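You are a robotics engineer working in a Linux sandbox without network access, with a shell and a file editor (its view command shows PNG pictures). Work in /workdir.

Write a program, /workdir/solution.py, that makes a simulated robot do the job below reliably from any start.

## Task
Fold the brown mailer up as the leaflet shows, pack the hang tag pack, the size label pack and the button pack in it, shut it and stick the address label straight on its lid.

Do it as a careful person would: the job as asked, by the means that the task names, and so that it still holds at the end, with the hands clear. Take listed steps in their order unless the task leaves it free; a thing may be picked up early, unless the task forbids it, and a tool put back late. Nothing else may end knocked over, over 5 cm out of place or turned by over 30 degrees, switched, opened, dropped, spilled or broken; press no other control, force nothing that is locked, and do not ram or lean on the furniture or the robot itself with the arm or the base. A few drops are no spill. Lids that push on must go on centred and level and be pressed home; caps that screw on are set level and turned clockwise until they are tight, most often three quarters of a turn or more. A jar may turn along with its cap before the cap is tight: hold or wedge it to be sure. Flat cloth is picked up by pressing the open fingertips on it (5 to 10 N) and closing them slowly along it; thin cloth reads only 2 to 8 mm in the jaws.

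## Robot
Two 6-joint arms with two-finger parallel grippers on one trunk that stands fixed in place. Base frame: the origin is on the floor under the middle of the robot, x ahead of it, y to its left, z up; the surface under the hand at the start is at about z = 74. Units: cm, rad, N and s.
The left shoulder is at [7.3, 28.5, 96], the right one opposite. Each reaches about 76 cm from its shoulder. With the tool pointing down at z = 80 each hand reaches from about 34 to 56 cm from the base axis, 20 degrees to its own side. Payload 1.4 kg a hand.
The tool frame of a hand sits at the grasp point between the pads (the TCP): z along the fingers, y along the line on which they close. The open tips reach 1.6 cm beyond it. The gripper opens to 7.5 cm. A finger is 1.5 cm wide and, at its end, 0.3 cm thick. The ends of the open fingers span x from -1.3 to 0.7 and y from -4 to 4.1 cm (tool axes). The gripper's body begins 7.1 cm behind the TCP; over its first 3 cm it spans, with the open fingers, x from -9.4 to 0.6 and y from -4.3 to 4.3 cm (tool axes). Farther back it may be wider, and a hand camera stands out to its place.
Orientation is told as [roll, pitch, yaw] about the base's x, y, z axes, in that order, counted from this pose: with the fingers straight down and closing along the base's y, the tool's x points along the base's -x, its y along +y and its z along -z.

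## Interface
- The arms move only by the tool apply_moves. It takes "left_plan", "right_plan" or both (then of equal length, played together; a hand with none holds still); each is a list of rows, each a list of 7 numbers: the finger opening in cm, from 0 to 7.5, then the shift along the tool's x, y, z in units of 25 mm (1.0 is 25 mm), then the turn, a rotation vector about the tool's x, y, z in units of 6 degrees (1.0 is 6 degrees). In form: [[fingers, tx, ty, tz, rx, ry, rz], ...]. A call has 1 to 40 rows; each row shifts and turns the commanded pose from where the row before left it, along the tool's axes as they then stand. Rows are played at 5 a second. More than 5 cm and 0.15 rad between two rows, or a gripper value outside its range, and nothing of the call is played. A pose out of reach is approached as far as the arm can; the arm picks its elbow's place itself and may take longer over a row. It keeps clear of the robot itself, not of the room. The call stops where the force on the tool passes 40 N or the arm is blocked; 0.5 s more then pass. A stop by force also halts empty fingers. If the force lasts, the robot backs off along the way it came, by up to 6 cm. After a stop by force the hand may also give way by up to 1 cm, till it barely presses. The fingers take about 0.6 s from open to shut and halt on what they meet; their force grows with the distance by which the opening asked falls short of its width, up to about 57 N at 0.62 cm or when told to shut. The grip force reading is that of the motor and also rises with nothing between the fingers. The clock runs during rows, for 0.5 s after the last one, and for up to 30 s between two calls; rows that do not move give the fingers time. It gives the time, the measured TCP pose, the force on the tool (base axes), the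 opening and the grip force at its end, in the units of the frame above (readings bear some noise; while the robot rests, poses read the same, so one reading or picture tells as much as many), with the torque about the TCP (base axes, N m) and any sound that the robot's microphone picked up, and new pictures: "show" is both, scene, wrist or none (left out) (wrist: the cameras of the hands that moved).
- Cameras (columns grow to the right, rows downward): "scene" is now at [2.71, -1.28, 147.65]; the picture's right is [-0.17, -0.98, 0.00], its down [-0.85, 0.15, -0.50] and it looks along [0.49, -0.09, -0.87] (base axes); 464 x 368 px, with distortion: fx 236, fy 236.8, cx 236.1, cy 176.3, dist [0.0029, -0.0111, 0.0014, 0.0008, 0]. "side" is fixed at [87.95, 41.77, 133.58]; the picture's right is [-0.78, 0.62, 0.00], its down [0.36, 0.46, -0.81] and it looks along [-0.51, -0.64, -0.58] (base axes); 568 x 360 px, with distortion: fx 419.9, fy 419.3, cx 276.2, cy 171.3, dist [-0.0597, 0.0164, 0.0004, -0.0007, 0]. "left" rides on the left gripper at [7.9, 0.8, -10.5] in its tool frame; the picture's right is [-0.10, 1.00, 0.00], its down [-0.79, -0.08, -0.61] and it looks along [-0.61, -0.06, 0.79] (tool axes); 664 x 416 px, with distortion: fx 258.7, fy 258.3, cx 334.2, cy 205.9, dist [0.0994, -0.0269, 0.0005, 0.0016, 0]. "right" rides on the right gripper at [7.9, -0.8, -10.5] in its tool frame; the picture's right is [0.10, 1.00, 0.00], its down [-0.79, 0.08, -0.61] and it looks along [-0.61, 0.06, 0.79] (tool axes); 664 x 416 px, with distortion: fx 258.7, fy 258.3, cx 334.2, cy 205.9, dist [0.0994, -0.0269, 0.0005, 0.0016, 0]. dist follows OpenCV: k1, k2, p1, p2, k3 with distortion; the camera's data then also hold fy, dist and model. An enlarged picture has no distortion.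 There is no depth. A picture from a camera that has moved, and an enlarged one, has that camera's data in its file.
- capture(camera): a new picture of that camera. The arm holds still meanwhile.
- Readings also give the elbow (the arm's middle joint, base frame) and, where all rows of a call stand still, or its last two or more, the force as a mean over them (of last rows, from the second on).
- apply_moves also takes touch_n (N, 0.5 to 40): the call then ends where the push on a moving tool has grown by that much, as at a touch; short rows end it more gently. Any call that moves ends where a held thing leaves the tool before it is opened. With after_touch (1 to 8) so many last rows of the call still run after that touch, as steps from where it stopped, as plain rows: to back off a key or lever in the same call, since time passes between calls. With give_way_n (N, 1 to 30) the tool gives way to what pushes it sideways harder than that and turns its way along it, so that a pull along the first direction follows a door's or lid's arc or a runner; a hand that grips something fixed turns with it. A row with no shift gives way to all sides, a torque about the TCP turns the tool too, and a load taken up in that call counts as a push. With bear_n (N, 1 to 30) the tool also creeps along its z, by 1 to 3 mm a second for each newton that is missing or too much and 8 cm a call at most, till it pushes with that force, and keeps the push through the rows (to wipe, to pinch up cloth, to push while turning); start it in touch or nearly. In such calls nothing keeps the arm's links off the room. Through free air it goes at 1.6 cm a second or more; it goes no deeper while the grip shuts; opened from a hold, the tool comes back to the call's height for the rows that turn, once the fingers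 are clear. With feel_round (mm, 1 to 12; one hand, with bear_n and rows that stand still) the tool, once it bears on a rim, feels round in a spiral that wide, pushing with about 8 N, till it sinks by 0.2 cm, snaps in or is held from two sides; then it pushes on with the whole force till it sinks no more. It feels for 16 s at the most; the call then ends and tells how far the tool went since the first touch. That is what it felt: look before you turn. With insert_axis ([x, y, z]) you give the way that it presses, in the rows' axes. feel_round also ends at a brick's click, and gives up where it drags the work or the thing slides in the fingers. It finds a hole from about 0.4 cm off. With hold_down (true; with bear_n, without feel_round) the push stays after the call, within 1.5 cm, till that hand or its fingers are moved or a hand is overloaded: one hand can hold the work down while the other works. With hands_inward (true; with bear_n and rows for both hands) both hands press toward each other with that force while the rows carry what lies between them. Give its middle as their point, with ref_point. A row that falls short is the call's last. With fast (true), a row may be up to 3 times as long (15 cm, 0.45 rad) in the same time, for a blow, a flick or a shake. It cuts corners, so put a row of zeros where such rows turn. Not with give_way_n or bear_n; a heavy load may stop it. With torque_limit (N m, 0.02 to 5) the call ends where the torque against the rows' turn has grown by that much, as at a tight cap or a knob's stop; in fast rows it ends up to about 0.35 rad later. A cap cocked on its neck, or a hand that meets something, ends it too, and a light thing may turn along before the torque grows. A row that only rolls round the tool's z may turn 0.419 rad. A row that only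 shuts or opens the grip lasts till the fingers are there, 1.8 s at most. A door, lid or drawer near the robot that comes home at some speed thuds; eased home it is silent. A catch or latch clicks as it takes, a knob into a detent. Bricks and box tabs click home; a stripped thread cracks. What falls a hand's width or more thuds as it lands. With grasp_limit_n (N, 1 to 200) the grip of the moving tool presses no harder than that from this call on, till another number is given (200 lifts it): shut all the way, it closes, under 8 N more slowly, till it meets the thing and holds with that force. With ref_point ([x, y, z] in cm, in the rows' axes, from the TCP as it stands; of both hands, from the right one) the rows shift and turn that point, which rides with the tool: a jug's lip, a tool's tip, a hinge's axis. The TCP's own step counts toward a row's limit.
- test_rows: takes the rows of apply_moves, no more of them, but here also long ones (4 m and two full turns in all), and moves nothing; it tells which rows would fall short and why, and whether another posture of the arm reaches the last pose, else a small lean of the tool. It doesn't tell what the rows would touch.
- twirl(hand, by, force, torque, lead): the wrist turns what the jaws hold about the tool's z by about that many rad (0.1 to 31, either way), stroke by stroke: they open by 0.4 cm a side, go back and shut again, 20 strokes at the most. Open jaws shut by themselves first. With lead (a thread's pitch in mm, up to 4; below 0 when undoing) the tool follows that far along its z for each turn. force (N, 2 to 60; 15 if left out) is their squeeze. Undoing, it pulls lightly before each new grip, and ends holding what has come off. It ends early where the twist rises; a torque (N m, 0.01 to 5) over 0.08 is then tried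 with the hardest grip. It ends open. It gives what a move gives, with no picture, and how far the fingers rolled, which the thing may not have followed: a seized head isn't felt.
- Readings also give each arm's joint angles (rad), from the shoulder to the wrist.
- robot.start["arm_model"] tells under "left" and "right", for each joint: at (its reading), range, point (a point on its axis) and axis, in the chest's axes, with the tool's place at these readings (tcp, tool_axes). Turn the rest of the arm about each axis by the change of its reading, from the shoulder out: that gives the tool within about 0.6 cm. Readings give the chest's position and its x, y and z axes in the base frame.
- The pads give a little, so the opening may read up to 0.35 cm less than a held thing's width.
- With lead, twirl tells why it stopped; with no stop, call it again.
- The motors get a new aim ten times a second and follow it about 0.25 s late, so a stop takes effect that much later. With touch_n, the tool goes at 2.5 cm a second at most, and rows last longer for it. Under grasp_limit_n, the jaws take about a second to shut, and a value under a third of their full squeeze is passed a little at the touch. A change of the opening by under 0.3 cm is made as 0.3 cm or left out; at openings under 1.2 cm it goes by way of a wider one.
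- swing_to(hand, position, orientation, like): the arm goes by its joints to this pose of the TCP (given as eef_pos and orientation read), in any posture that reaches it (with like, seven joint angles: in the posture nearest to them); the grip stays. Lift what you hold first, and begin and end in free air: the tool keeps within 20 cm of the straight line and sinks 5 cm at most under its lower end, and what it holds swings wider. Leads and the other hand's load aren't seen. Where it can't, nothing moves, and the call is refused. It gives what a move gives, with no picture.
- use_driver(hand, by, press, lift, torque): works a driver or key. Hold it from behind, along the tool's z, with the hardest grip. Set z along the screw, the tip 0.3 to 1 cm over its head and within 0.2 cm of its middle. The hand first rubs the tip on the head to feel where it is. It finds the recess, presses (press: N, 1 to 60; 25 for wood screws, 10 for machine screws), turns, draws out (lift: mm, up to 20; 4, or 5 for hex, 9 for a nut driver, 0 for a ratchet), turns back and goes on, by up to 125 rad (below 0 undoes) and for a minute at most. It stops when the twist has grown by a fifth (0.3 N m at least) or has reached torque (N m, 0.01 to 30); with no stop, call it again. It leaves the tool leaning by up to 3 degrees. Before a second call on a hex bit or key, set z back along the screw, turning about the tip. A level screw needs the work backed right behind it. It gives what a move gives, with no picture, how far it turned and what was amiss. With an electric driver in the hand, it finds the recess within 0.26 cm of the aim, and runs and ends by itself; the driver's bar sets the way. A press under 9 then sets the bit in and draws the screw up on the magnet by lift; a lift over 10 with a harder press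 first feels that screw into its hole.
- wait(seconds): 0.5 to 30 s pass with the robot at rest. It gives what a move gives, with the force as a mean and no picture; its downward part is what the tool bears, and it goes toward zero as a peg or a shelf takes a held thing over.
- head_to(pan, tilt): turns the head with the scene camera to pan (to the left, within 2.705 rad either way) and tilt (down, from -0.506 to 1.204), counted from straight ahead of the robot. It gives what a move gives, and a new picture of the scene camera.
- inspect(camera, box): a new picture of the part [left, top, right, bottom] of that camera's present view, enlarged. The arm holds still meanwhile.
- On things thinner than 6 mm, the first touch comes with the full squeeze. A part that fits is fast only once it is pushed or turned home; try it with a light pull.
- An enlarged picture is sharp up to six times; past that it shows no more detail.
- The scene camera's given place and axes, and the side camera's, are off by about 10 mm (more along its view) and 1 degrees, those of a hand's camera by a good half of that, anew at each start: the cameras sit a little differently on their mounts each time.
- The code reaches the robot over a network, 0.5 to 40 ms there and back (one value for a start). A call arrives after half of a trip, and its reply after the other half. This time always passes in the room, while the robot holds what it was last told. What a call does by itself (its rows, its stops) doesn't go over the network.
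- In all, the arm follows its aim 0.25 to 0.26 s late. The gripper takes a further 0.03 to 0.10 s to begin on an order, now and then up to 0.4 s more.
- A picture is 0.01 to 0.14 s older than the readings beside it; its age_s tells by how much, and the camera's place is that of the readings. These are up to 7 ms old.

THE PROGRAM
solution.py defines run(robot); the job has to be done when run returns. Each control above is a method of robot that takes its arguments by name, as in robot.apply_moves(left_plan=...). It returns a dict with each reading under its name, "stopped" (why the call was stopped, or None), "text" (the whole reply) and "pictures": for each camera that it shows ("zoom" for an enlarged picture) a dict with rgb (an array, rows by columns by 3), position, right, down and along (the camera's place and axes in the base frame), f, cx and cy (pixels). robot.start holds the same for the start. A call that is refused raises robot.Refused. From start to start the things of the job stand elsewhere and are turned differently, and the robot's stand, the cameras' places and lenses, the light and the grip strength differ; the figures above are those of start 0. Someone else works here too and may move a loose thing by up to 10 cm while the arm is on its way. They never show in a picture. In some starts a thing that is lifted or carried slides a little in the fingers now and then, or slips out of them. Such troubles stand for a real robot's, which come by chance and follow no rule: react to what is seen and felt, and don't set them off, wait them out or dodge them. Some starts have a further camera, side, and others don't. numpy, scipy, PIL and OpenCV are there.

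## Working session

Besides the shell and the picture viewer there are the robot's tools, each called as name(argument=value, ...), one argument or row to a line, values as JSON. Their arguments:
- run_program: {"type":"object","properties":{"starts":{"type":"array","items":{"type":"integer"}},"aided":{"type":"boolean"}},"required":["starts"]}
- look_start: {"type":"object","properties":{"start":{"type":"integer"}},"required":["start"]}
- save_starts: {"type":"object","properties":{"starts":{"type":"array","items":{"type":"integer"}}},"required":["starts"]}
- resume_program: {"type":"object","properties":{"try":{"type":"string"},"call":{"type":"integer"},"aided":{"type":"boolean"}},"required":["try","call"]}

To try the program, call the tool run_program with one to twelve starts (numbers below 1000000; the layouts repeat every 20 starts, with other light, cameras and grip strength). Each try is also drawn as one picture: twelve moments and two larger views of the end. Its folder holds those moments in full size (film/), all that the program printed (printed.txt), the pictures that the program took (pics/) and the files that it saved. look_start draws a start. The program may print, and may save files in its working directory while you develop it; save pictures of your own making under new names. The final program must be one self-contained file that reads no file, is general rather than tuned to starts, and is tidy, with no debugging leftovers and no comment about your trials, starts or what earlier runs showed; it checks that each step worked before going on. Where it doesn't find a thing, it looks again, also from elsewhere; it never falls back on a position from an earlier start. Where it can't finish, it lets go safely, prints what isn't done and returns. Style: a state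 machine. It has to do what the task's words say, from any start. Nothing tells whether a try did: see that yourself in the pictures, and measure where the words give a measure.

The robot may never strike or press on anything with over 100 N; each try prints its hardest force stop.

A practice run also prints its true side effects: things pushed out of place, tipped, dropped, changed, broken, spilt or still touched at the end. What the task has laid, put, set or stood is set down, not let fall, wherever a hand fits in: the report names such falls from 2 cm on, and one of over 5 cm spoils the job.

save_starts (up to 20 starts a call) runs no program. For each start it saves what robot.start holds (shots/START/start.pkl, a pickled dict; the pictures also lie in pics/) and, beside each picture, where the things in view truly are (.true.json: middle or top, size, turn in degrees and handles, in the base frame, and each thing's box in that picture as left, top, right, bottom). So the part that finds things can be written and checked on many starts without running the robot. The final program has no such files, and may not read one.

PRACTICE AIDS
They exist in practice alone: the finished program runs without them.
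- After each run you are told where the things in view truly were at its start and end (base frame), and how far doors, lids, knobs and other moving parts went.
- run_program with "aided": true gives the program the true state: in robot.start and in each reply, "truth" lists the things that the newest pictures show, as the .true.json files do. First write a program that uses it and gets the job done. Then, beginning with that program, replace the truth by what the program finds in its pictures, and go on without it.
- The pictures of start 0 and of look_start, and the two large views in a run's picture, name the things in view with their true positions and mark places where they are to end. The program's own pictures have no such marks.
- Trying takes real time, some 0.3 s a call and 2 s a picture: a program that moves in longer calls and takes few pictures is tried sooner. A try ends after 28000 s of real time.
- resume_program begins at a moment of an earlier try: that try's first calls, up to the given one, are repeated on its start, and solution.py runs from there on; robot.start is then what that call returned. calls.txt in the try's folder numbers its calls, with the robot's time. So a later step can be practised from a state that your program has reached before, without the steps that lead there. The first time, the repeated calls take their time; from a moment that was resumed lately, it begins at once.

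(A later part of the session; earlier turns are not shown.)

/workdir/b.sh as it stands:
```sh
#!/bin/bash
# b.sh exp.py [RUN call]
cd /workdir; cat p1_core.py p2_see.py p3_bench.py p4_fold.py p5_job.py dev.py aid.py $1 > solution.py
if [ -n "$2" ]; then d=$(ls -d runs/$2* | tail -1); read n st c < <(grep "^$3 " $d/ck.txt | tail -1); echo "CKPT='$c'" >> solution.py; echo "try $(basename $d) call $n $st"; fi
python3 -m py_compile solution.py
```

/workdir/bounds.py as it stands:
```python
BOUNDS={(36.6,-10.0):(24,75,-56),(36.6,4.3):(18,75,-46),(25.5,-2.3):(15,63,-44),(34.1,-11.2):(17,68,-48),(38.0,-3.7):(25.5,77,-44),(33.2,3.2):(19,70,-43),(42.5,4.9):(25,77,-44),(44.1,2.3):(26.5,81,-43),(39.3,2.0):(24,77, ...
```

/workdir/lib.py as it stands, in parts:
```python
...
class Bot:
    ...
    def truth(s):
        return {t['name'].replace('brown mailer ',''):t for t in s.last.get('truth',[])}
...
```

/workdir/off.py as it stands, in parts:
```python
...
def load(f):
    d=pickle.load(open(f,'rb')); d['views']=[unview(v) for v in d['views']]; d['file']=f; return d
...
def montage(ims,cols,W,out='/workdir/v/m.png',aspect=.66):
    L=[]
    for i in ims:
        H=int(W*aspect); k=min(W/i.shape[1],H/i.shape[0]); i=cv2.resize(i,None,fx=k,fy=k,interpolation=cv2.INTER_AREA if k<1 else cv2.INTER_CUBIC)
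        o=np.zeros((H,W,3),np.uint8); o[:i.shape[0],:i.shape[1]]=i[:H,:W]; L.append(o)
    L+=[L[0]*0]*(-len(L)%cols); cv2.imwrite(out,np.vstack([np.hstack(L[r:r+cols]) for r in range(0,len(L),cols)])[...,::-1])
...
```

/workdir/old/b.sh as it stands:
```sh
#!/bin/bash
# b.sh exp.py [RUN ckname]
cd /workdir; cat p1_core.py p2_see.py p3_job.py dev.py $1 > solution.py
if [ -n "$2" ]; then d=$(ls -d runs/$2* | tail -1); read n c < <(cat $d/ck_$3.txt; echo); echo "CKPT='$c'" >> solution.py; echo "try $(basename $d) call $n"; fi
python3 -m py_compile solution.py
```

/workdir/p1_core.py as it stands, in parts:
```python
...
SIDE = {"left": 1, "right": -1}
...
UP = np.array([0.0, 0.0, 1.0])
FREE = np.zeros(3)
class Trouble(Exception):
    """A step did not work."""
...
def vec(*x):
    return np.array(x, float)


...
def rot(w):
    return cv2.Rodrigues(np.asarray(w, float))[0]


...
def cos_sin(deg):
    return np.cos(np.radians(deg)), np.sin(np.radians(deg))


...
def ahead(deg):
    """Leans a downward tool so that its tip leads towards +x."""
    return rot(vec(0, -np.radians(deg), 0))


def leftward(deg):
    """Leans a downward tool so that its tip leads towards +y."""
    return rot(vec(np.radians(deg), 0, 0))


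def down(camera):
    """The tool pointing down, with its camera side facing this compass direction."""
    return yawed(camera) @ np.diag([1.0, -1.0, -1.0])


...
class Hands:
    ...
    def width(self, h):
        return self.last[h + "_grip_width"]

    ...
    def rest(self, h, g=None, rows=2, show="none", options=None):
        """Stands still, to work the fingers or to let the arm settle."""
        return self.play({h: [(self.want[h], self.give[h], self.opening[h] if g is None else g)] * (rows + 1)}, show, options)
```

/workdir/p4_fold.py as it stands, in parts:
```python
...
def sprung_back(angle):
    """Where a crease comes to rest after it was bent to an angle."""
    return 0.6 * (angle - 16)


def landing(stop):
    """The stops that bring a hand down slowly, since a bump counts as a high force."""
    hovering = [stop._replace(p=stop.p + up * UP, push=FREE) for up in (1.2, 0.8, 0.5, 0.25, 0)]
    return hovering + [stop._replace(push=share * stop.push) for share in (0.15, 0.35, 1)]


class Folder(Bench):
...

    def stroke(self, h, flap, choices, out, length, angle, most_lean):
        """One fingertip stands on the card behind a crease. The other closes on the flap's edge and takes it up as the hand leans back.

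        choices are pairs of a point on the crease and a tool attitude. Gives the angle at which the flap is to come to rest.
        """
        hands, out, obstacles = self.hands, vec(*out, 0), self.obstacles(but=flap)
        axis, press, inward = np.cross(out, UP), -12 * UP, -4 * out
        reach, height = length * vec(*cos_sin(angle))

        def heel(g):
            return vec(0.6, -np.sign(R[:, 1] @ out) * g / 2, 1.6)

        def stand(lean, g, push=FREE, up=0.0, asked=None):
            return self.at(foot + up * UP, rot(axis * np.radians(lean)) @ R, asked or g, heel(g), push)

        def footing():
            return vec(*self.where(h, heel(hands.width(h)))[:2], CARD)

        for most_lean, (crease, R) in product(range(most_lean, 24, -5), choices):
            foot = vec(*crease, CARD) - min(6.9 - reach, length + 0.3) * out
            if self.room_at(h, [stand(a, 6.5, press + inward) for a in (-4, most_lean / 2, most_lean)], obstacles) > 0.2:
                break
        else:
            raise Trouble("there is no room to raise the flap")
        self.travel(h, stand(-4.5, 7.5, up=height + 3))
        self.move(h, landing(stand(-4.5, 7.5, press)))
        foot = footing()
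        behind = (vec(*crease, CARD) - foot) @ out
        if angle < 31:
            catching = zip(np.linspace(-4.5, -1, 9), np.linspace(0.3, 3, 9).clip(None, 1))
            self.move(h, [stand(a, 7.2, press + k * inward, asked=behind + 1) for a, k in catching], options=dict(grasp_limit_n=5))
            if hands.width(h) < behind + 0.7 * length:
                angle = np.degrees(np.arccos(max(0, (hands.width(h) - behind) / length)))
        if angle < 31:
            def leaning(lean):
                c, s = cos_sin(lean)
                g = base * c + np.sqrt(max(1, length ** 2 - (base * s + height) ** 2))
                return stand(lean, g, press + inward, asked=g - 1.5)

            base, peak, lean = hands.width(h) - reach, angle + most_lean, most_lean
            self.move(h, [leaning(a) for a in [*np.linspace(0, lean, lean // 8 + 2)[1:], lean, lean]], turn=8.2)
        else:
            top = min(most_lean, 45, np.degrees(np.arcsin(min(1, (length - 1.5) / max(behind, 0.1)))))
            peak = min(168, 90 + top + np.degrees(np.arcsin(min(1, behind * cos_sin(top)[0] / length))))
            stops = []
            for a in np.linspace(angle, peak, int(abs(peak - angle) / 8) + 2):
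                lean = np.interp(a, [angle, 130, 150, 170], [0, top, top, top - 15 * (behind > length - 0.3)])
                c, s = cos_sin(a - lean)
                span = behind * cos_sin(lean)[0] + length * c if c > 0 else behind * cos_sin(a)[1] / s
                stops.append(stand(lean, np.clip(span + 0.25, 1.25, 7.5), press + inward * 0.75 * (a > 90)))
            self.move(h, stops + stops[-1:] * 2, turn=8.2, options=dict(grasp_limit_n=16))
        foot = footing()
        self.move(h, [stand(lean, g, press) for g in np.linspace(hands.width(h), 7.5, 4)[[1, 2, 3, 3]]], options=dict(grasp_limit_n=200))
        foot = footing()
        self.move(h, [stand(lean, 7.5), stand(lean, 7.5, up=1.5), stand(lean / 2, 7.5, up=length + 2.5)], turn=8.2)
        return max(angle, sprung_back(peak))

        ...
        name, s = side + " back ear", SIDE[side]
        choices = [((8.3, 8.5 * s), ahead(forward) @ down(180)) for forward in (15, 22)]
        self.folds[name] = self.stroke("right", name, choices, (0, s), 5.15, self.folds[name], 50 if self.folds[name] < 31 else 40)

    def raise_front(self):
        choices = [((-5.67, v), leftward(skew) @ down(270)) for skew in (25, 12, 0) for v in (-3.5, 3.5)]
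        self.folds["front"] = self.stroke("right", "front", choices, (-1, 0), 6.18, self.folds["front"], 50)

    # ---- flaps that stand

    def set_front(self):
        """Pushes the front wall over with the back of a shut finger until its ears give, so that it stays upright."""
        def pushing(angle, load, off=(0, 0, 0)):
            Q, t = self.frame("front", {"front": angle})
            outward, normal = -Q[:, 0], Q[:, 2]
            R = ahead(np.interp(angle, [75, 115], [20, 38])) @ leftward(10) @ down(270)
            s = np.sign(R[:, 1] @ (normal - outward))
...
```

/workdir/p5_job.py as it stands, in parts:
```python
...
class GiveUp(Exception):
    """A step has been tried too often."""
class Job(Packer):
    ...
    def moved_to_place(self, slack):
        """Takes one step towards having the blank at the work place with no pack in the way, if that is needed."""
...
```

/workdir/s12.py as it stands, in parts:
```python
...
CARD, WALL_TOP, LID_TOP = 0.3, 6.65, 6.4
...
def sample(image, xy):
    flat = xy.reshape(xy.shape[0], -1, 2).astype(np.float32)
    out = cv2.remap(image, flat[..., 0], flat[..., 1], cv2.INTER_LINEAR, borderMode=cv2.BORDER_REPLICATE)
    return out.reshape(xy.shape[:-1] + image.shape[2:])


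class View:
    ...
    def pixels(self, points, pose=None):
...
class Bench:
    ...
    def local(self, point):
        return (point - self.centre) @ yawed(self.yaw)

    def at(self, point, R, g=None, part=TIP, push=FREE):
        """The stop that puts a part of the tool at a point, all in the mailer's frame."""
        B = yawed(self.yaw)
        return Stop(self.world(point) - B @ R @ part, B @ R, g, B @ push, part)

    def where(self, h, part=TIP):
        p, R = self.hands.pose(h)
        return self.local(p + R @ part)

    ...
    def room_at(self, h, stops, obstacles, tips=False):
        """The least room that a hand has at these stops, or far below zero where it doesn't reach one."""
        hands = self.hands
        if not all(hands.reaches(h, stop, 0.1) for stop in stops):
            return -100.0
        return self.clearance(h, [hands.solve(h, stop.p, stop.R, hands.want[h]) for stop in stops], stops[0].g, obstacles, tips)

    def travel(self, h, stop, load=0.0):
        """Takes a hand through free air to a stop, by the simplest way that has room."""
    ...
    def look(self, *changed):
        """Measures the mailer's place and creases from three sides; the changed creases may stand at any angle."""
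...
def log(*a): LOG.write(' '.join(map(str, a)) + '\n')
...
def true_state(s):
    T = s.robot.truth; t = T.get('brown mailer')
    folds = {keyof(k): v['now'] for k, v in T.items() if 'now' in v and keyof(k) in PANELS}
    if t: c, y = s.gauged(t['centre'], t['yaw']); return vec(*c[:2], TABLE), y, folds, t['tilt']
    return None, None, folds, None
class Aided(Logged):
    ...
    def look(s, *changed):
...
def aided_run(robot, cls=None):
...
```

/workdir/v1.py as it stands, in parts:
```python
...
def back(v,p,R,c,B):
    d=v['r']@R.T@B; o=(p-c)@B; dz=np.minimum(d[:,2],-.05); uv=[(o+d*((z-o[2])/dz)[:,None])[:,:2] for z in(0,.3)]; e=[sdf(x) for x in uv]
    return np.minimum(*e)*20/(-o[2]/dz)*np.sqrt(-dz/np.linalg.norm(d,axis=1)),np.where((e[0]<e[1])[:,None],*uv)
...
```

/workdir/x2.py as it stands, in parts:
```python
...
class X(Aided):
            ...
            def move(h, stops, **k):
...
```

resume_program(
  try="097_start12",
  call=454,
  aided=true,
)

```text
start 12: the program ran to its end; ended at 636 s after 210 calls; force stops 0; side effects: none; picture: runs/102_start12/film.png
truly, at the start (base frame, cm): brown mailer middle [43.3, 2.2, 74.1], turned -95.0 degrees; hang tag pack middle [50.1, -26.4, 74.8], turned -69.0 degrees; brown mailer inside top [43.7, 2.2, 74.3], turned -95.0 degrees; size label pack middle [59.8, -18.9, 74.8], turned 42.0 degrees; button pack middle [30.1, -30.5, 74.8], turned -67.0 degrees; address label middle [50.5, 25.9, 81.5], turned -54.0 degrees; yellow t-shirt middle [36.0, 52.3, 76.6], its own corners (two of the hem, then the upper outer ends) [[41.6, 56.8, 76.0], [41.3, 53.6, 74.5], [35.7, 55.1, 74.5], [41.4, 41.9, 74.5]], the middle of its top edge [32.6, 50.7, 74.8], 23% lying open; brown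 mailer right inner wall middle [41.8, -16.7, 74.1], turned to 0.0 degrees (shut 90.0, open 0.0); brown mailer right wall top middle [42.0, -13.2, 74.1], turned to 0.0 degrees (shut 90.0, open 0.0); brown mailer right front ear middle [33.8, -8.1, 74.1], turned to -0.0 degrees (shut 90.0, open 0.0); brown mailer right outer wall middle [42.3, -9.8, 74.1], turned to -0.0 degrees (shut 90.0, open 0.0); shirt tray middle [47.0, 51.5, 76.0], turned -90.0 degrees; brown mailer right back ear middle [51.0, -9.5, 74.1], turned to 0.0 degrees (shut 90.0, open 0.0); brown mailer front wall middle [34.5, 2.9, 74.1], turned to 0.0 degrees (shut 90.0, open 0.0); label feeder middle [54.0, 28.5, 77.7], turned -54.0 degrees; brown mailer left inner wall middle [44.8, 21.1, 74.1], turned to 0.0 degrees (shut 90.0, open 0.0)
truly, at the end (base frame, cm): brown mailer middle [37.3, -3.9, 74.2], turned -88.0 degrees; hang tag pack middle [53.9, -27.4, 74.8], turned 0.0 degrees; brown mailer inside top [37.7, -3.9, 74.3], turned -88.0 degrees; size label pack middle [53.8, -36.1, 74.8], turned 1.0 degrees; button pack middle [28.0, -34.2, 74.8], turned 180.0 degrees; address label middle [50.5, 25.9, 81.5], turned -54.0 degrees; brown mailer left inner wall middle [36.8, 13.6, 76.8], turned to 56.9 degrees (shut 90.0, open 0.0); brown mailer right inner wall middle [37.7, -22.3, 75.9], turned to 33.7 degrees (shut 90.0, open 0.0); brown mailer left wall top middle [36.8, 11.6, 74.2], turned to 0.6 degrees (shut 90.0, open 0.0); brown mailer right front ear middle [28.9, -15.1, 74.2], turned to 0.2 degrees (shut 90.0, open 0.0); brown mailer left front ear middle [28.3, 6.9, 74.2], turned to 0.2 degrees (shut 90.0, open 0.0); brown mailer right wall top middle [37.7, -19.4, 74.2], turned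 to 0.3 degrees (shut 90.0, open 0.0); brown mailer left outer wall middle [36.9, 8.1, 74.2], turned to 0.1 degrees (shut 90.0, open 0.0); brown mailer right outer wall middle [37.6, -15.9, 74.2], turned to 0.1 degrees (shut 90.0, open 0.0); brown mailer left back ear middle [45.7, 5.0, 76.7], turned to 85.3 degrees (shut 90.0, open 0.0); brown mailer right back ear middle [46.2, -12.5, 76.6], turned to 82.7 degrees (shut 90.0, open 0.0)
truly, parts that move: brown mailer right inner wall turns from 90 (shut) to 0 (open) degrees: 0 at the start, 0 to 74.9 on the way, 33.7 at the end; brown mailer right wall top turns from 90 (shut) to 0 (open) degrees: 0 at the start, -0.5 to 0.9 on the way, 0.3 at the end; brown mailer right front ear turns from 90 (shut) to 0 (open) degrees: -0 at the start, -0 to 0.2 on the way, 0.2 at the end; brown mailer right outer wall turns from 90 (shut) to 0 (open) degrees: -0 at the start, -0.2 to 0.5 on the way, 0.1 at the end; brown mailer right back ear turns from 90 (shut) to 0 (open) degrees: 0 at the start, 0 to 164.6 on the way, 82.7 at the end; brown mailer front wall turns from 90 (shut) to 0 (open) degrees: 0 at the start, 0 to 13.8 on the way, 0.2 at the end; brown mailer left inner wall turns from 90 (shut) to 0 (open) degrees: 0 at the start, 0 to 116.6 on the way, 56.9 at the end; brown mailer left front ear turns from 90 (shut) to 0 (open) degrees: -0 at the start, -0 to 0.2 on the way, 0.2 at the end
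```

```bash
cd /workdir; cat runs/102_start12/log.txt | sed 's/|.*//; s/  */ /g' | cut -c1-200 | grep -v PRINT
```

```text
TRIAL 3.5 25 [37.49 -4.47 74. ] room [np.float64(4.0), np.float64(3.1), np.float64(2.5), np.float64(2.2), np.float64(1.3), -100.0]
 press A [-5.19 3.48 0.47] B [-12.63 3.63 0.15] g 7.45 gf 0.1 f [ -0.2 1. -15.2] front 0.1 [0. 0.]
 catch A [-5.49 3.27 0.35] B [-11.91 3.4 0.23] g 6.42 gf 5.5 f [ 1.8 0.4 -12. ] front 1.0 [-0.1 -0. ]
 lean A [-5.53 3.19 0.37] B [-10.32 3.24 1.33] g 4.88 gf 0.0 f [ 1.9 0.3 -11. ] front 0.2 [0.3 0.01]
 LOOK 477 t=473 [37.8 -4.5] 1 
TRIAL -3.5 25 [37.79 -4.46 74. ] room [np.float64(4.0), np.float64(3.1), np.float64(2.6), np.float64(2.2), np.float64(1.9), -100.0]
 press A [-5.1 -3.56 0.63] B [-12.56 -3.39 0.21] g 7.47 gf 0.2 f [ -0.2 1.9 -17.5] front 0.1 [0. 0.]
 catch A [-6.19 -3.75 0.47] B [-11.84 -3.65 0.43] g 5.65 gf 11.9 f [ 2.8 1.4 -14.7] front 2.3 [-0.1 0. ]
 lean A [-3.65 -3.51 0.43] B [-7.76 -3.5 0.95] g 4.15 gf 0.0 f [-0.3 -0.3 -8.1] front 0.0 [2.7 0.3]
 LOOK 500 t=492 [40.5 -4.1] 2 
- 500 shift_pack hang tag pack
- 500 take_pack hang tag pack 111.64095237199774 0
 pack hang tag pack (array([ 53.64, -27.19, 74.8 ]), np.float64(0.6409523719977415))
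 pack size label pack (array([ 53.64, -35.89, 74.8 ]), np.float64(1.6409523719977415))
 pack button pack (array([ 27.82, -34.28, 74.8 ]), np.float64(-179.35904762800226))
- 524 slide_blank
 LOOK 548 t=540 [36.3 -4. ] 1 
TRIAL 3.5 12 [36.28 -3.98 74. ] room [np.float64(3.5), np.float64(2.7), np.float64(2.2), np.float64(1.9), -100.0, -100.0]
 press A [-5.26 3.64 0.5 ] B [-12.72 3.69 0.14] g 7.47 gf 0.1 f [ -0.4 0.3 -14.5] front 0.1 [0. 0.]
 catch A [-5.92 3.44 0.38] B [-11.88 3.49 0.26] g 5.97 gf 9.1 f [ 2.1 0.9 -12.8] front 1.0 [-0.1 -0. ]
 lean A [-4.47 3.47 0.35] B [-10.33 3.49 1.37] g 5.95 gf 8.5 f [ 1.2 1.1 -11.4] front 11.9 [ 1.3 -0. ]
 LOOK 571 t=558 [37.6 -4. ] 1 
TRIAL -3.5 12 [37.58 -3.97 74. ] room [np.float64(3.6), np.float64(2.7), np.float64(2.2), np.float64(1.9), -100.0, -100.0]
 press A [-5.14 -3.42 0.54] B [-12.59 -3.38 0.14] g 7.47 gf 0.1 f [ -0.3 0.8 -15.9] front 0.1 [0. 0.]
 catch A [-5.86 -3.56 0.4 ] B [-11.94 -3.51 0.27] g 6.08 gf 4.3 f [ 2.1 0.8 -12.9] front 1.1 [-0.1 -0. ]
 lean A [-5.64 -3.6 0.41] B [-10.12 -3.61 1.36] g 4.58 gf 0.0 f [ 2.5 0.7 -11.8] front 0.0 [0.3 0. ]
 LOOK 594 t=576 [37.9 -4. ] 2 
TRIAL -3.5 0 [37.88 -3.96 74. ] room [np.float64(2.9), np.float64(2.1), np.float64(1.7), -100.0, -100.0, -100.0]
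 press A [-5.15 -3.41 0.6 ] B [-12.59 -3.4 0.13] g 7.45 gf 0.0 f [ -0.7 0.2 -15.1] front 0.0 [0. 0.]
 catch A [-6.04 -3.52 0.4 ] B [-11.88 -3.52 0.28] g 5.85 gf 8.9 f [ 2.1 0.6 -12.9] front 1.1 [0. 0.]
 lean A [-4.2 -3.48 0.43] B [-9.95 -3.51 1.37] g 5.83 gf 7.0 f [ 0.9 1. -11.4] front 11.5 [1.8 0.07]
 LOOK 617 t=594 [39.9 -3.8] 2 
- 617 slide_blank
 LOOK 641 t=617 [36.4 -4. ] 1 
TRIAL 3.5 25 [36.38 -3.98 74. ] room [np.float64(4.0), np.float64(3.1), np.float64(2.5), np.float64(2.2), np.float64(1.3), -100.0]
 press A [-5.18 3.41 0.58] B [-12.62 3.57 0.19] g 7.45 gf 0.0 f [ -0.5 1.3 -15.8] front 0.1 [0. 0.]
 catch A [-5.71 3.23 0.43] B [-11.83 3.35 0.27] g 6.12 gf 5.5 f [ 1.6 0.4 -12.2] front 0.8 [-0.1 0.1]
 lean A [-5.52 3.16 0.43] B [-11.22 3.2 1.66] g 5.83 gf 9.5 f [ 2.6 0.9 -12.4] front 13.8 [0.3 0.1]
 LOOK 664 t=636 [36.8 -3.9] 3 
label in box frame [14.23 29.32 7.5 ] 34.0 0
END FRONT_WALL 664 635.7
```

```bash
cd /workdir && cat > x.py <<'E'
TESTROWS = 0
class X(Aided):
    def raise_front(s):
        for P in ((-3, 7, 0), (-3, 5, 0), (-3, 7, 1), (-2.4, 7, 0)):
            for v, skew in ((3.5, 25), (-3.5, 25), (3.5, 12), (-3.5, 12)):
                s.trial(v, skew, *P)
            s.look()
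            while s.moved_to_place(2): pass
        raise GiveUp('x')
    def trial(self, v, skew, mid, limit, mode):
        h, out, R, crease, length = 'right', vec(-1, 0, 0), leftward(skew) @ down(270), (-5.67, v), 6.18
        hands = self.hands; axis, press, inward = np.cross(out, UP), -13 * UP, -out
        def heel(g): return vec(0.6, -np.sign(R[:, 1] @ out) * g / 2, 1.6)
        def stand(lean, g, push=FREE, up=0.0, asked=None): return self.at(foot + up * UP, rot(axis * np.radians(lean)) @ R, asked or g, heel(g), push)
        def footing(): return vec(*self.where(h, heel(hands.width(h)))[:2], CARD)
        T = []
        def st(t):
            g = hands.width(h); self.robot.truth.clear(); self.robot.capture(camera='right'); c, y, f, _ = true_state(self); A, B = self.where(h, heel(g)), self.where(h, heel(-g))
            T.append(f"{t} A{A[0]:.2f} dz{B[2] - A[2]:.2f} g{g:.2f} gf{hands.last['right_grasp_force']:.0f} F{f.get('front')} d{self.local(c)[0] if c is not None else 99:.1f}"); return c, y
        foot = vec(*crease, CARD) - 0.92 * out
        self.travel(h, stand(-4, 7.5, up=3))
        self.move(h, landing(stand(-4, 7.5, press)) + [stand(mid, 7.5, press + 3 * inward)] * 2); st('press')
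        foot = footing(); behind = (vec(*crease, CARD) - foot) @ out
        self.move(h, [stand(a, 7.1, press + 3 * inward, asked=behind + 1) for a in np.linspace(mid, -1.5, 6)], options=dict(grasp_limit_n=limit)); st('catch')
        g = hands.width(h); foot = footing()
        self.move(h, [stand(a, g, press + 2 * inward, asked=g - 1.5 if mode else behind + 1) for a in (1, 6, 12, 12)]); c, y = st('lean')
        log(v, skew, mid, limit, mode, ' | '.join(T))
        foot = footing()
        self.move(h, [stand(12, g, press) for g in np.linspace(hands.width(h), 7.5, 4)[[1, 2, 3, 3]]], options=dict(grasp_limit_n=200))
        foot = footing()
        self.move(h, [stand(12, 7.5), stand(12, 7.5, up=1.5), stand(6, 7.5, up=4)])
        self.robot.truth.clear(); self.robot.capture(camera='right'); c, y, f, _ = true_state(self)
        if c is not None: self.centre, self.yaw = c, y
    def free_hands(s): pass
    def recover(s): raise GiveUp('x')
def run(robot): aided_run(robot, X)
E
./b.sh x.py 097_start12 454
```

```text
try 097_start12 call 454 FRONT_WALL
```

resume_program(
  try="097_start12",
  call=454,
  aided=true,
)

```text
start 12: the program ran to its end; ended at 667 s after 200 calls; force stops 0; side effects: none; picture: runs/103_start12/film.png
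truly, at the start (base frame, cm): brown mailer middle [43.3, 2.2, 74.1], turned -95.0 degrees; hang tag pack middle [50.1, -26.4, 74.8], turned -69.0 degrees; brown mailer inside top [43.7, 2.2, 74.3], turned -95.0 degrees; size label pack middle [59.8, -18.9, 74.8], turned 42.0 degrees; button pack middle [30.1, -30.5, 74.8], turned -67.0 degrees; address label middle [50.5, 25.9, 81.5], turned -54.0 degrees; yellow t-shirt middle [36.0, 52.3, 76.6], its own corners (two of the hem, then the upper outer ends) [[41.6, 56.8, 76.0], [41.3, 53.6, 74.5], [35.7, 55.1, 74.5], [41.4, 41.9, 74.5]], the middle of its top edge [32.6, 50.7, 74.8], 23% lying open; brown mailer right inner wall middle [41.8, -16.7, 74.1], turned to 0.0 degrees (shut 90.0, open 0.0); brown mailer right wall top middle [42.0, -13.2, 74.1], turned to 0.0 degrees (shut 90.0, open 0.0); brown mailer right front ear middle [33.8, -8.1, 74.1], turned to -0.0 degrees (shut 90.0, open 0.0); brown mailer right outer wall middle [42.3, -9.8, 74.1], turned to -0.0 degrees (shut 90.0, open 0.0); shirt tray middle [47.0, 51.5, 76.0], turned -90.0 degrees; brown mailer right back ear middle [51.0, -9.5, 74.1], turned to 0.0 degrees (shut 90.0, open 0.0); brown mailer front wall middle [34.5, 2.9, 74.1], turned to 0.0 degrees (shut 90.0, open 0.0); label feeder middle [54.0, 28.5, 77.7], turned -54.0 degrees; brown mailer left inner wall middle [44.8, 21.1, 74.1], turned to 0.0 degrees (shut 90.0, open 0.0)
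truly, at the end (base frame, cm): brown mailer middle [35.2, -4.6, 74.2], turned -89.0 degrees; hang tag pack middle [50.1, -26.4, 74.8], turned -69.0 degrees; brown mailer inside top [35.6, -4.6, 74.3], turned -89.0 degrees; size label pack middle [53.8, -36.1, 74.8], turned 1.0 degrees; button pack middle [28.0, -34.2, 74.8], turned 180.0 degrees; address label middle [50.5, 25.9, 81.5], turned -54.0 degrees; brown mailer left inner wall middle [35.1, 12.9, 76.8], turned to 57.3 degrees (shut 90.0, open 0.0); brown mailer right inner wall middle [35.4, -23.0, 75.9], turned to 34.1 degrees (shut 90.0, open 0.0); brown mailer right wall top middle [35.4, -20.1, 74.2], turned to -0.4 degrees (shut 90.0, open 0.0); brown mailer left wall top middle [35.1, 10.9, 74.2], turned to 0.6 degrees (shut 90.0, open 0.0); brown mailer right front ear middle [26.7, -15.7, 74.2], turned to 0.3 degrees (shut 90.0, open 0.0); brown mailer right outer wall middle [35.4, -16.6, 74.2], turned to 0.1 degrees (shut 90.0, open 0.0); brown mailer left front ear middle [26.5, 6.3, 74.2], turned to 0.2 degrees (shut 90.0, open 0.0); brown mailer left outer wall middle [35.1, 7.4, 74.2], turned to 0.1 degrees (shut 90.0, open 0.0); brown mailer right back ear middle [44.0, -13.3, 76.6], turned to 82.7 degrees (shut 90.0, open 0.0); brown mailer left back ear middle [43.8, 4.2, 76.6], turned to 85.4 degrees (shut 90.0, open 0.0)
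truly, parts that move: brown mailer right inner wall turns from 90 (shut) to 0 (open) degrees: 0 at the start, 0 to 34.3 on the way, 34.1 at the end; brown mailer right wall top turns from 90 (shut) to 0 (open) degrees: 0 at the start, -0.4 to 0 on the way, -0.4 at the end; brown mailer right front ear turns from 90 (shut) to 0 (open) degrees: -0 at the start, -0 to 0.3 on the way, 0.3 at the end; brown mailer right outer wall turns from 90 (shut) to 0 (open) degrees: -0 at the start, -0 to 0.3 on the way, 0.1 at the end; brown mailer right back ear turns from 90 (shut) to 0 (open) degrees: 0 at the start, 0 to 82.8 on the way, 82.7 at the end; brown mailer front wall turns from 90 (shut) to 0 (open) degrees: 0 at the start, 0 to 15.1 on the way, 0.1 at the end; brown mailer left inner wall turns from 90 (shut) to 0 (open) degrees: 0 at the start, 0 to 57.5 on the way, 57.3 at the end; brown mailer left front ear turns from 90 (shut) to 0 (open) degrees: 0.1 at the start, 0.1 to 0.2 on the way, 0.2 at the end
```

```bash
cd /workdir; cat runs/103_start12/log.txt | sed 's/| pred.*//; s/  */ /g' | cut -c1-200 | grep -v -E "PRINT|pack"
```

```text
3.5 25 -3 7 0 press A-4.75 dz-0.24 g7.45 gf0 F0.1 d0.0 | catch A-5.08 dz-0.14 g6.72 gf8 F0.9 d0.0 | lean A-5.09 dz1.34 g6.67 gf6 F14.2 d0.0
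-3.5 25 -3 7 0 press A-4.67 dz-0.28 g7.50 gf0 F0.1 d0.0 | catch A-4.92 dz-0.08 g7.05 gf7 F1.4 d-0.2 | lean A-5.15 dz1.02 g5.50 gf0 F0.1 d-0.3
3.5 12 -3 7 0 press A-4.73 dz-0.28 g7.50 gf0 F0.1 d0.0 | catch A-4.93 dz-0.14 g7.03 gf5 F0.5 d-0.1 | lean A-5.11 dz1.30 g6.72 gf7 F14.3 d-0.1
-3.5 12 -3 7 0 press A-4.78 dz-0.28 g7.50 gf0 F0.0 d0.0 | catch A-5.20 dz-0.11 g6.72 gf6 F0.9 d-0.1 | lean A-5.43 dz1.33 g6.42 gf8 F14.6 d-0.1
 LOOK 504 t=508 [37. -4.5] -0 
3.5 25 -3 5 0 press A-4.66 dz-0.26 g7.45 gf0 F0.0 d0.0 | catch A-4.83 dz-0.16 g7.00 gf7 F0.6 d0.0 | lean A-5.18 dz0.81 g4.55 gf0 F0.1 d-0.2
-3.5 25 -3 5 0 press A-4.74 dz-0.26 g7.50 gf0 F0.1 d0.0 | catch A-4.88 dz-0.17 g7.05 gf7 F0.5 d-0.1 | lean A-5.68 dz0.38 g2.40 gf0 F0.1 d-0.5
3.5 12 -3 5 0 press A-4.69 dz-0.27 g7.50 gf0 F0.2 d0.1 | catch A-4.86 dz-0.16 g7.00 gf9 F0.6 d-0.1 | lean A-4.88 dz1.34 g6.92 gf5 F14.8 d-0.1
-3.5 12 -3 5 0 press A-4.91 dz-0.30 g7.33 gf0 F0.1 d0.0 | catch A-5.17 dz-0.18 g6.78 gf6 F0.3 d-0.1 | lean A-5.14 dz1.33 g6.72 gf3 F14.4 d-0.1
 LOOK 554 t=562 [35.9 -4.6] -0 
3.5 25 -3 7 1 press A-4.63 dz-0.27 g7.50 gf0 F0.1 d0.0 | catch A-4.76 dz-0.13 g7.08 gf8 F0.9 d-0.1 | lean A-5.03 dz1.03 g5.58 gf0 F0.1 d-0.2
-3.5 25 -3 7 1 press A-4.81 dz-0.26 g7.50 gf0 F0.1 d0.0 | catch A-5.05 dz-0.15 g6.88 gf9 F0.8 d-0.1 | lean A-5.31 dz0.98 g5.25 gf0 F0.1 d-0.2
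3.5 12 -3 7 1 press A-4.71 dz-0.28 g7.47 gf0 F0.1 d0.0 | catch A-4.96 dz-0.15 g7.00 gf6 F0.6 d-0.2 | lean A-5.17 dz1.34 g6.70 gf8 F14.6 d-0.1
-3.5 12 -3 7 1 press A-4.81 dz-0.31 g7.50 gf0 F0.1 d0.0 | catch A-5.00 dz-0.19 g7.05 gf6 F0.2 d-0.2 | lean A-5.15 dz1.09 g5.70 gf0 F0.0 d-0.2
 LOOK 604 t=614 [35.2 -4.6] 1 
3.5 25 -2.4 7 0 press A-4.68 dz-0.25 g7.45 gf0 F0.0 d0.0 | catch A-4.75 dz-0.18 g7.03 gf5 F0.4 d0.0 | lean A-5.28 dz0.72 g4.20 gf0 F0.1 d-0.2
-3.5 25 -2.4 7 0 press A-4.77 dz-0.22 g7.45 gf0 F0.1 d0.0 | catch A-4.83 dz-0.16 g7.03 gf9 F0.6 d-0.1 | lean A-4.86 dz1.44 g6.97 gf6 F14.8 d-0.1
3.5 12 -2.4 7 0 press A-4.70 dz-0.26 g7.50 gf0 F0.1 d0.0 | catch A-4.85 dz-0.21 g7.05 gf6 F0.1 d-0.1 | lean A-5.27 dz0.99 g5.25 gf0 F0.1 d-0.1
-3.5 12 -2.4 7 0 press A-4.74 dz-0.22 g7.50 gf0 F0.1 d0.0 | catch A-4.91 dz-0.19 g7.03 gf10 F0.2 d-0.1 | lean A-4.95 dz1.37 g6.95 gf5 F15.1 d-0.1
 LOOK 654 t=667 [34.7 -4.6] 2 
label in box frame [15.83 30.23 7.5 ] 35.0 0
END FRONT_WALL 654 667.2
```

```bash
cd /workdir
python3 - <<'E'
s=open('p4_fold.py').read()
a=s.index('    def stroke(self'); b=s.index('    # ---- flaps that stand')
new='''    def stroke(self, h, flap, choices, out, length, angle, most_lean):
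        """One fingertip stands on the card behind a crease. The other closes on the flap's edge and takes it up as the hand leans back.

        choices are pairs of a point on the crease and a tool attitude, the squarest first, which a flat flap needs.
        Gives the angle at which the flap is to come to rest.
        """
        hands, out, obstacles = self.hands, vec(*out, 0), self.obstacles(but=flap)
        axis, press = np.cross(out, UP), -13 * UP
        reach, height = length * vec(*cos_sin(angle))

        def heel(g):
            return vec(0.6, -np.sign(R[:, 1] @ out) * g / 2, 1.6)

        def stand(lean, g, push=FREE, up=0.0, asked=None):
            return self.at(foot + up * UP, rot(axis * np.radians(lean)) @ R, asked or g, heel(g), push)

        def footing():
            return vec(*self.where(h, heel(hands.width(h)))[:2], CARD)

        def by_leaning(base, asked):
            stops = []
            for lean in np.r_[1, np.linspace(0, most_lean, most_lean // 8 + 2)[1:]]:
                c, s = cos_sin(lean)
                stops.append(stand(lean, base * c + np.sqrt(max(1, length ** 2 - (base * s + height) ** 2)), press - 2 * out, asked=asked))
            return stops, lean, angle + lean

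        def by_closing(base):
            top = min(most_lean, 45, np.degrees(np.arcsin(min(1, (length - 1.5) / max(base, 0.1)))))
            peak, stops = min(168, 90 + top + np.degrees(np.arcsin(min(1, base * cos_sin(top)[0] / length)))), []
            for a in np.linspace(angle, peak, int(abs(peak - angle) / 8) + 2):
                lean = np.interp(a, [angle, 130, 150, 170], [0, top, top, top - 15 * (base > length - 0.3)])
                c, s = cos_sin(a - lean)
                span = base * cos_sin(lean)[0] + length * c if c > 0 else base * cos_sin(a)[1] / s
                stops.append(stand(lean, np.clip(span + 0.25, 1.25, 7.5), press - 3 * out * (a > 90)))
            return stops, lean, peak

        leans, behind = range(most_lean, 24, -5), min(7.1 - reach, length + 0.3)
        for choice, most_lean in product(choices, leans[:-1]) if angle < 5 else ((c, a) for a in leans for c in choices):
            crease, R = vec(*choice[0], CARD), choice[1]
            foot = crease - behind * out
            stops, lean, _ = by_leaning(behind, 7.5) if angle < 31 else by_closing(behind)
            if self.room_at(h, [stand(-4, 7.5, press), stand(lean, 7.5, press)] + stops[::-2], obstacles) > 0.2:
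                break
        else:
            raise Trouble(f"there is no room to raise the {flap} flap")
        self.travel(h, stand(-4, 7.5, up=height + 3))
        self.move(h, landing(stand(-4, 7.5, press)) + [stand(-3, 7.5, press - 3 * out)] * 2)
        foot = footing()
        behind = (crease - foot) @ out
        asked = behind + reach - 1.8
        if angle < 31:
            self.move(h, [stand(a, 7.1, press - 3 * out, asked=asked) for a in np.linspace(-3, -1.5, 6)], options=dict(grasp_limit_n=7))
            foot = footing()
            if angle > 12 and hands.width(h) < asked + 0.6:
                angle = max(31, np.degrees(np.arccos(np.clip((hands.width(h) - behind) / length, 0, 1))))
        stops, lean, peak = by_leaning(hands.width(h) - reach, asked) if angle < 31 else by_closing(behind)
        self.move(h, stops + stops[-1:] * 2, turn=8.2, options=dict(grasp_limit_n=7 if angle < 31 else 16))
        foot = footing()
        self.move(h, [stand(lean, g, press) for g in np.linspace(hands.width(h), 7.5, 4)[[1, 2, 3, 3]]], options=dict(grasp_limit_n=200))
        foot = footing()
        self.move(h, [stand(lean, 7.5), stand(lean, 7.5, up=1.5), stand(lean / 2, 7.5, up=length + 2.5)], turn=8.2)
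        return max(angle, sprung_back(peak))

    def crease_inner_wall(self, h):
        s, top = SIDE[h], self.folds[h + " top"]
        choices = [((-1, 15.45 * s), ahead(forward) @ down(180)) for forward in (8, 2, 15)]
        self.folds[h + " inner"] = self.stroke(h, h + " inner", choices, (0, s), 6.3, top + self.folds[h + " inner"], 55) - top

    def fold_back_ear(self, side):
        name, s = side + " back ear", SIDE[side]
        choices = [((8.3, 8.5 * s), ahead(forward) @ down(180)) for forward in (5, 10, 15, 22)]
        self.folds[name] = self.stroke("right", name, choices, (0, s), 5.15, self.folds[name], 50 if self.folds[name] < 31 else 40)

    def raise_front(self):
        choices = [((-5.67, v), leftward(skew) @ down(270)) for skew in (4, 12, 25) for v in (-3.5, 3.5)]
        self.folds["front"] = self.stroke("right", "front", choices, (-1, 0), 6.18, self.folds["front"], 50)

'''
s=s[:a]+new+s[b:]
open('p4_fold.py','w').write(s)
E
cat dry.py
```

```text
from off import *
from bounds import BOUNDS
import traceback
class Fake:
    class Refused(Exception): pass
    def __init__(s,n): s.start=start(n); s.n=0; s.rows=0; s.held=None
    def reply(s):
        H=s.job.hands; r=dict(s.start); r.update(text='click click',stopped=None)
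        for h in SIDE:
            p,R=H.arm[h].chain(H.want[h])[:2]
            r[h+'_eef_pos']=p; r[h+'_orientation']=Rotation.from_matrix(R@down(180).T).as_euler('xyz'); r[h+'_joint angles']=np.insert(H.want[h],2,0); r[h+'_grip_width']=max(H.opening[h],s.held or 0)
        s.n+=1; return r
    def apply_moves(s,**k): s.rows+=len(k.get('left_plan') or k['right_plan']); return s.reply()
    def swing_to(s,**k): return s.reply()
class Dry(Job):
    def __init__(s,n):
        r=Fake(n%20); r.job=s; Job.__init__(s,r); T={}; seed=n; n%=20
        for f in glob.glob(f'shots/{n}/pics/*.true.json'): T.update({t['name']:t for t in json.load(open(f))['things']})
        t=T['brown mailer']; s.centre=vec(*t['centre'][:2],74); s.yaw=t['yaw']+90
        s.packs={k:(vec(*T[k]['centre']),T[k]['yaw']) for k in PACKS}; s.label=vec(*T['address label']['centre']),T['address label']['yaw']+90
        f,l,w=BOUNDS[tuple(t['centre'][:2])]; s.table_front,s.wall,s.leaflet=f,w,np.linspace((l,-25,0),(l,25,0),40); s.state=State.PLACE; s.notes=[]
        if seed>=20:
            rg=np.random.default_rng(seed); s.packs={}
            for k in PACKS:
                while True:
                    c=vec(rg.uniform(max(22,f+5),min(l-4,70)),rg.uniform(w+6.5,-13),74.8); y=rg.uniform(-180,180)
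                    if blank_gap(vec(*s.centre[:2],s.yaw),block(c,y,PACKS[k].size,1.5))>1.5 and all(np.linalg.norm(c-o[0])>10.5 for o in s.packs.values()): break
                s.packs[k]=c,y
            s.first=dict(s.packs)
        sol=s.hands.solve
        def solve(h,p,R,seed):
            q,miss=s.hands.arm[h].solve(p,R,seed)
            if miss>0.15: s.note(f'miss {h} {miss:.1f}',1)
            return sol(h,p,R,seed)
        s.hands.solve=solve
        play=s.hands.play
        def pl(tracks,*a):
            for h,t in tracks.items():
                pr=min(s.hands.arm[h].platform_room(a_[0]+a_[1]) for a_ in t)
                if pr<2: s.note(f'PLAT {h} {pr:.1f}',1)
                j=max(np.abs(b[0]-a_[0]).max() for a_,b in zip(t,t[1:]))
                if j>0.6 and sys._getframe(1).f_code.co_name=='move': s.note(f'jump {h} {j:.1f}',1)
            return play(tracks,*a)
        s.hands.play=pl
        sw=s.hands.swing
        def swing(h,route,g):
            st=s.hands.want[h]; legs=[np.linspace(a,b,12)[1:] for a,b in zip([st]+route,route)]
            c=s.clearance(h,np.vstack(legs),g,s.obstacles()); c0=s.clearance(h,[st],g,s.obstacles()); c1=s.clearance(h,route[-1:],g,s.obstacles())
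            if c<0.3: s.note(f'tight {h} {c:.1f} (start {c0:.1f} end {c1:.1f})',1)
            return sw(h,route,g)
        s.hands.swing=swing
    def note(s,t,k=0):
        names=[f.name for f in traceback.extract_stack() if f.filename[:2] in('p4','p5') and f.name not in('run',)]
        t='/'.join(names[1:3] or names)+' '+t
        if not s.notes or s.notes[-1][:len(t)-4]!=t[:-4]: s.notes.append(t)
    def look(s,*c):
        for h in SIDE: s.travel(h,LOOKOUT[h])
    def find_packs(s,n): s.park()
    def find_label(s): s.park()
    def hand_view(s,h): pass
    def overview(s): pass
    def close_up(s,*a): pass
    def check_held(s,n): pass
    def slide_blank(s,way): s.note(f'slide {way[0]} -> {way[-1]}'); Job.slide_blank(s,way)
    def shift_pack(s,n,way): r=Job.shift_pack(s,n,way); s.note(f'shift {n[:4]} {r} {s.packs[n][0][:2].round()}'); return r
    def draw_pack_in(s,n):
        r=Job.draw_pack_in(s,n); c,y=s.packs[n]
        if r: d=(s.hands.goal('right')[0]+s.hands.goal('right')[1]@TIP-c)*(1,1,0); s.packs[n]=c+7*unit(d),y; s.note('drawn')
        return r
    def recover(s): raise GiveUp('trouble')
import off
off.fit_pack=lambda v,n,c,y:(c,y); off.fit_label=lambda v,c,y:(c,y); off.fit_hanging_label=lambda *a:(0,0,0)
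for n in map(int,sys.argv[1:]):
    t=time.process_time(); j=Dry(n); j.run(); print('==',n,j.state.name,j.centre,'calls',j.robot.n,'rows',j.robot.rows,'cpu %.0f'%(time.process_time()-t))
    if j.state.name!='DONE': print(getattr(j,'first',''),j.packs,j.wall,j.table_front)
    print('    ','; '.join(k.replace('moved_to_place ','') for k in Counter(j.notes) if not any(w in k for w in ('crease_outer_wall/press_on tight','do_outer_walls tight','hold_back_up tight','do_side_walls tight','do_lid tight','slide ['))))
```

```bash
cd /workdir && python3 dry.py 0 2 5 9 2>&1 | cut -c1-600; ls runs/09[1357]_start*/d*_over.pkl | wc -l; python3 - <<'E'
from off import *
F=sorted(glob.glob('runs/09[1357]_start*/d*_over.pkl')); print([f.split('/')[1] for f in F])
ims=[]
for f in [f for f in F if '097' in f]:
    d=load(f); ims.append(d['views'][0].rgb)
montage(ims,3,464,aspect=.8)
E
```

```text
== 0 DONE [39.5 -4.5 74. ] calls 392 rows 2239 cpu 6
     fold_back_ear/stroke miss right 0.4; set_front PLAT right 1.7; stick_label PLAT left 0.1
While raising the front wall: there is no room to raise the front flap
Gave up trouble. Not done: raising the front wall; folding the front ears; creasing the outer walls; locking the side walls; packing the packs; folding the lid's wings; shutting the lid; sticking the label on
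== 2 FRONT_WALL [33. -4. 74.] calls 92 rows 638 cpu 2
 {'hang tag pack': (array([ 39. , -32.9,  74.8]), 47.0), 'size label pack': (array([ 52.4, -30.7,  74.8]), -74.0), 'button pack': (array([ 24. , -33.9,  74.8]), -62.0)} -44 15
     moved_to_place/slide_blank PLAT right 1.8
== 5 DONE [39.5 -4.5 74. ] calls 430 rows 2397 cpu 6
     moved_to_place/<genexpr> PLAT right 1.7; moved_to_place/<genexpr> shift hang True [ 28. -34.]; moved_to_place/<genexpr> shift size True [ 53. -34.]; moved_to_place/<genexpr> shift butt True [ 53. -23.]; set_front PLAT right 1.9; pack/take_pack PLAT right 1.8; stick_label PLAT left 0.1
== 9 DONE [39.5 -4.5 74. ] calls 418 rows 2362 cpu 6
     moved_to_place/<genexpr> PLAT right 1.2; moved_to_place/<genexpr> shift size True [ 28. -34.]; moved_to_place/<genexpr> shift butt True [ 54. -23.]; set_front PLAT right 1.9; pack/take_pack PLAT right 1.3; stick_label PLAT left 0.1
15
['091_start11', '091_start9', '093_start12', '093_start9', '095_start0', '095_start12', '095_start14', '095_start2', '095_start9', '097_start0', '097_start12', '097_start14', '097_start2', '097_start5', '097_start9']
```

View /workdir/v/m.png

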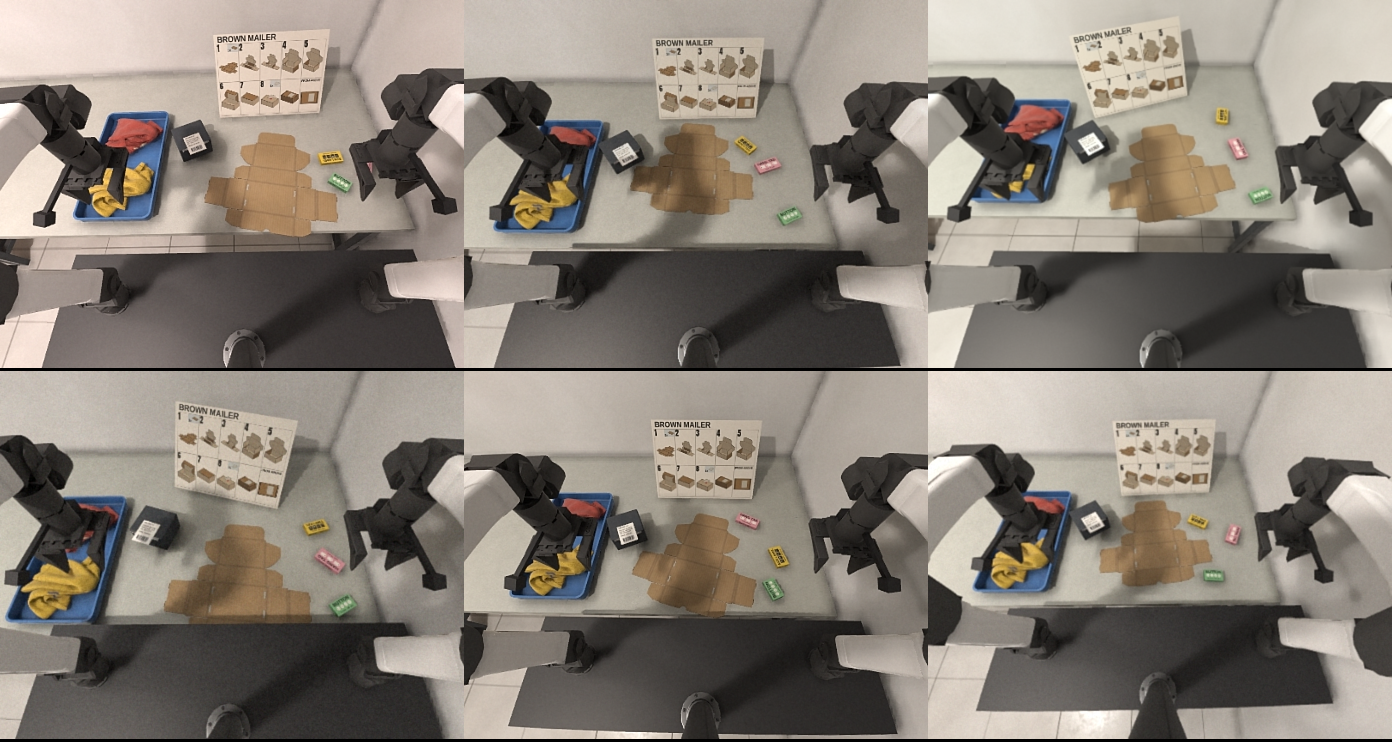

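```bash
cd /workdir && python3 - <<'E'
from off import *
F=sorted(glob.glob('runs/09[1357]_start*/d*_over.pkl'))
ims=[]
for f in [f for f in F if '097' in f]:
    d=load(f); v=d['views'][0]
    g=np.mgrid[95:10:-0.3,35:-65:-0.3,74:75].transpose(1,2,3,0)[:,:,0]
    px=v.pixels(g); L=sample(v.light,px); T=sample(v.tint,px); L=L-np.median(L)
    im=np.clip(128+np.dstack([L*150+T[...,1]*900,L*150-T[...,1]*600,L*150-T[...,0]*900+T[...,1]*600]),0,255).astype(np.uint8); ims.append(im)
montage(ims,3,400,aspect=.86)
E
```

```text
(no output)
```

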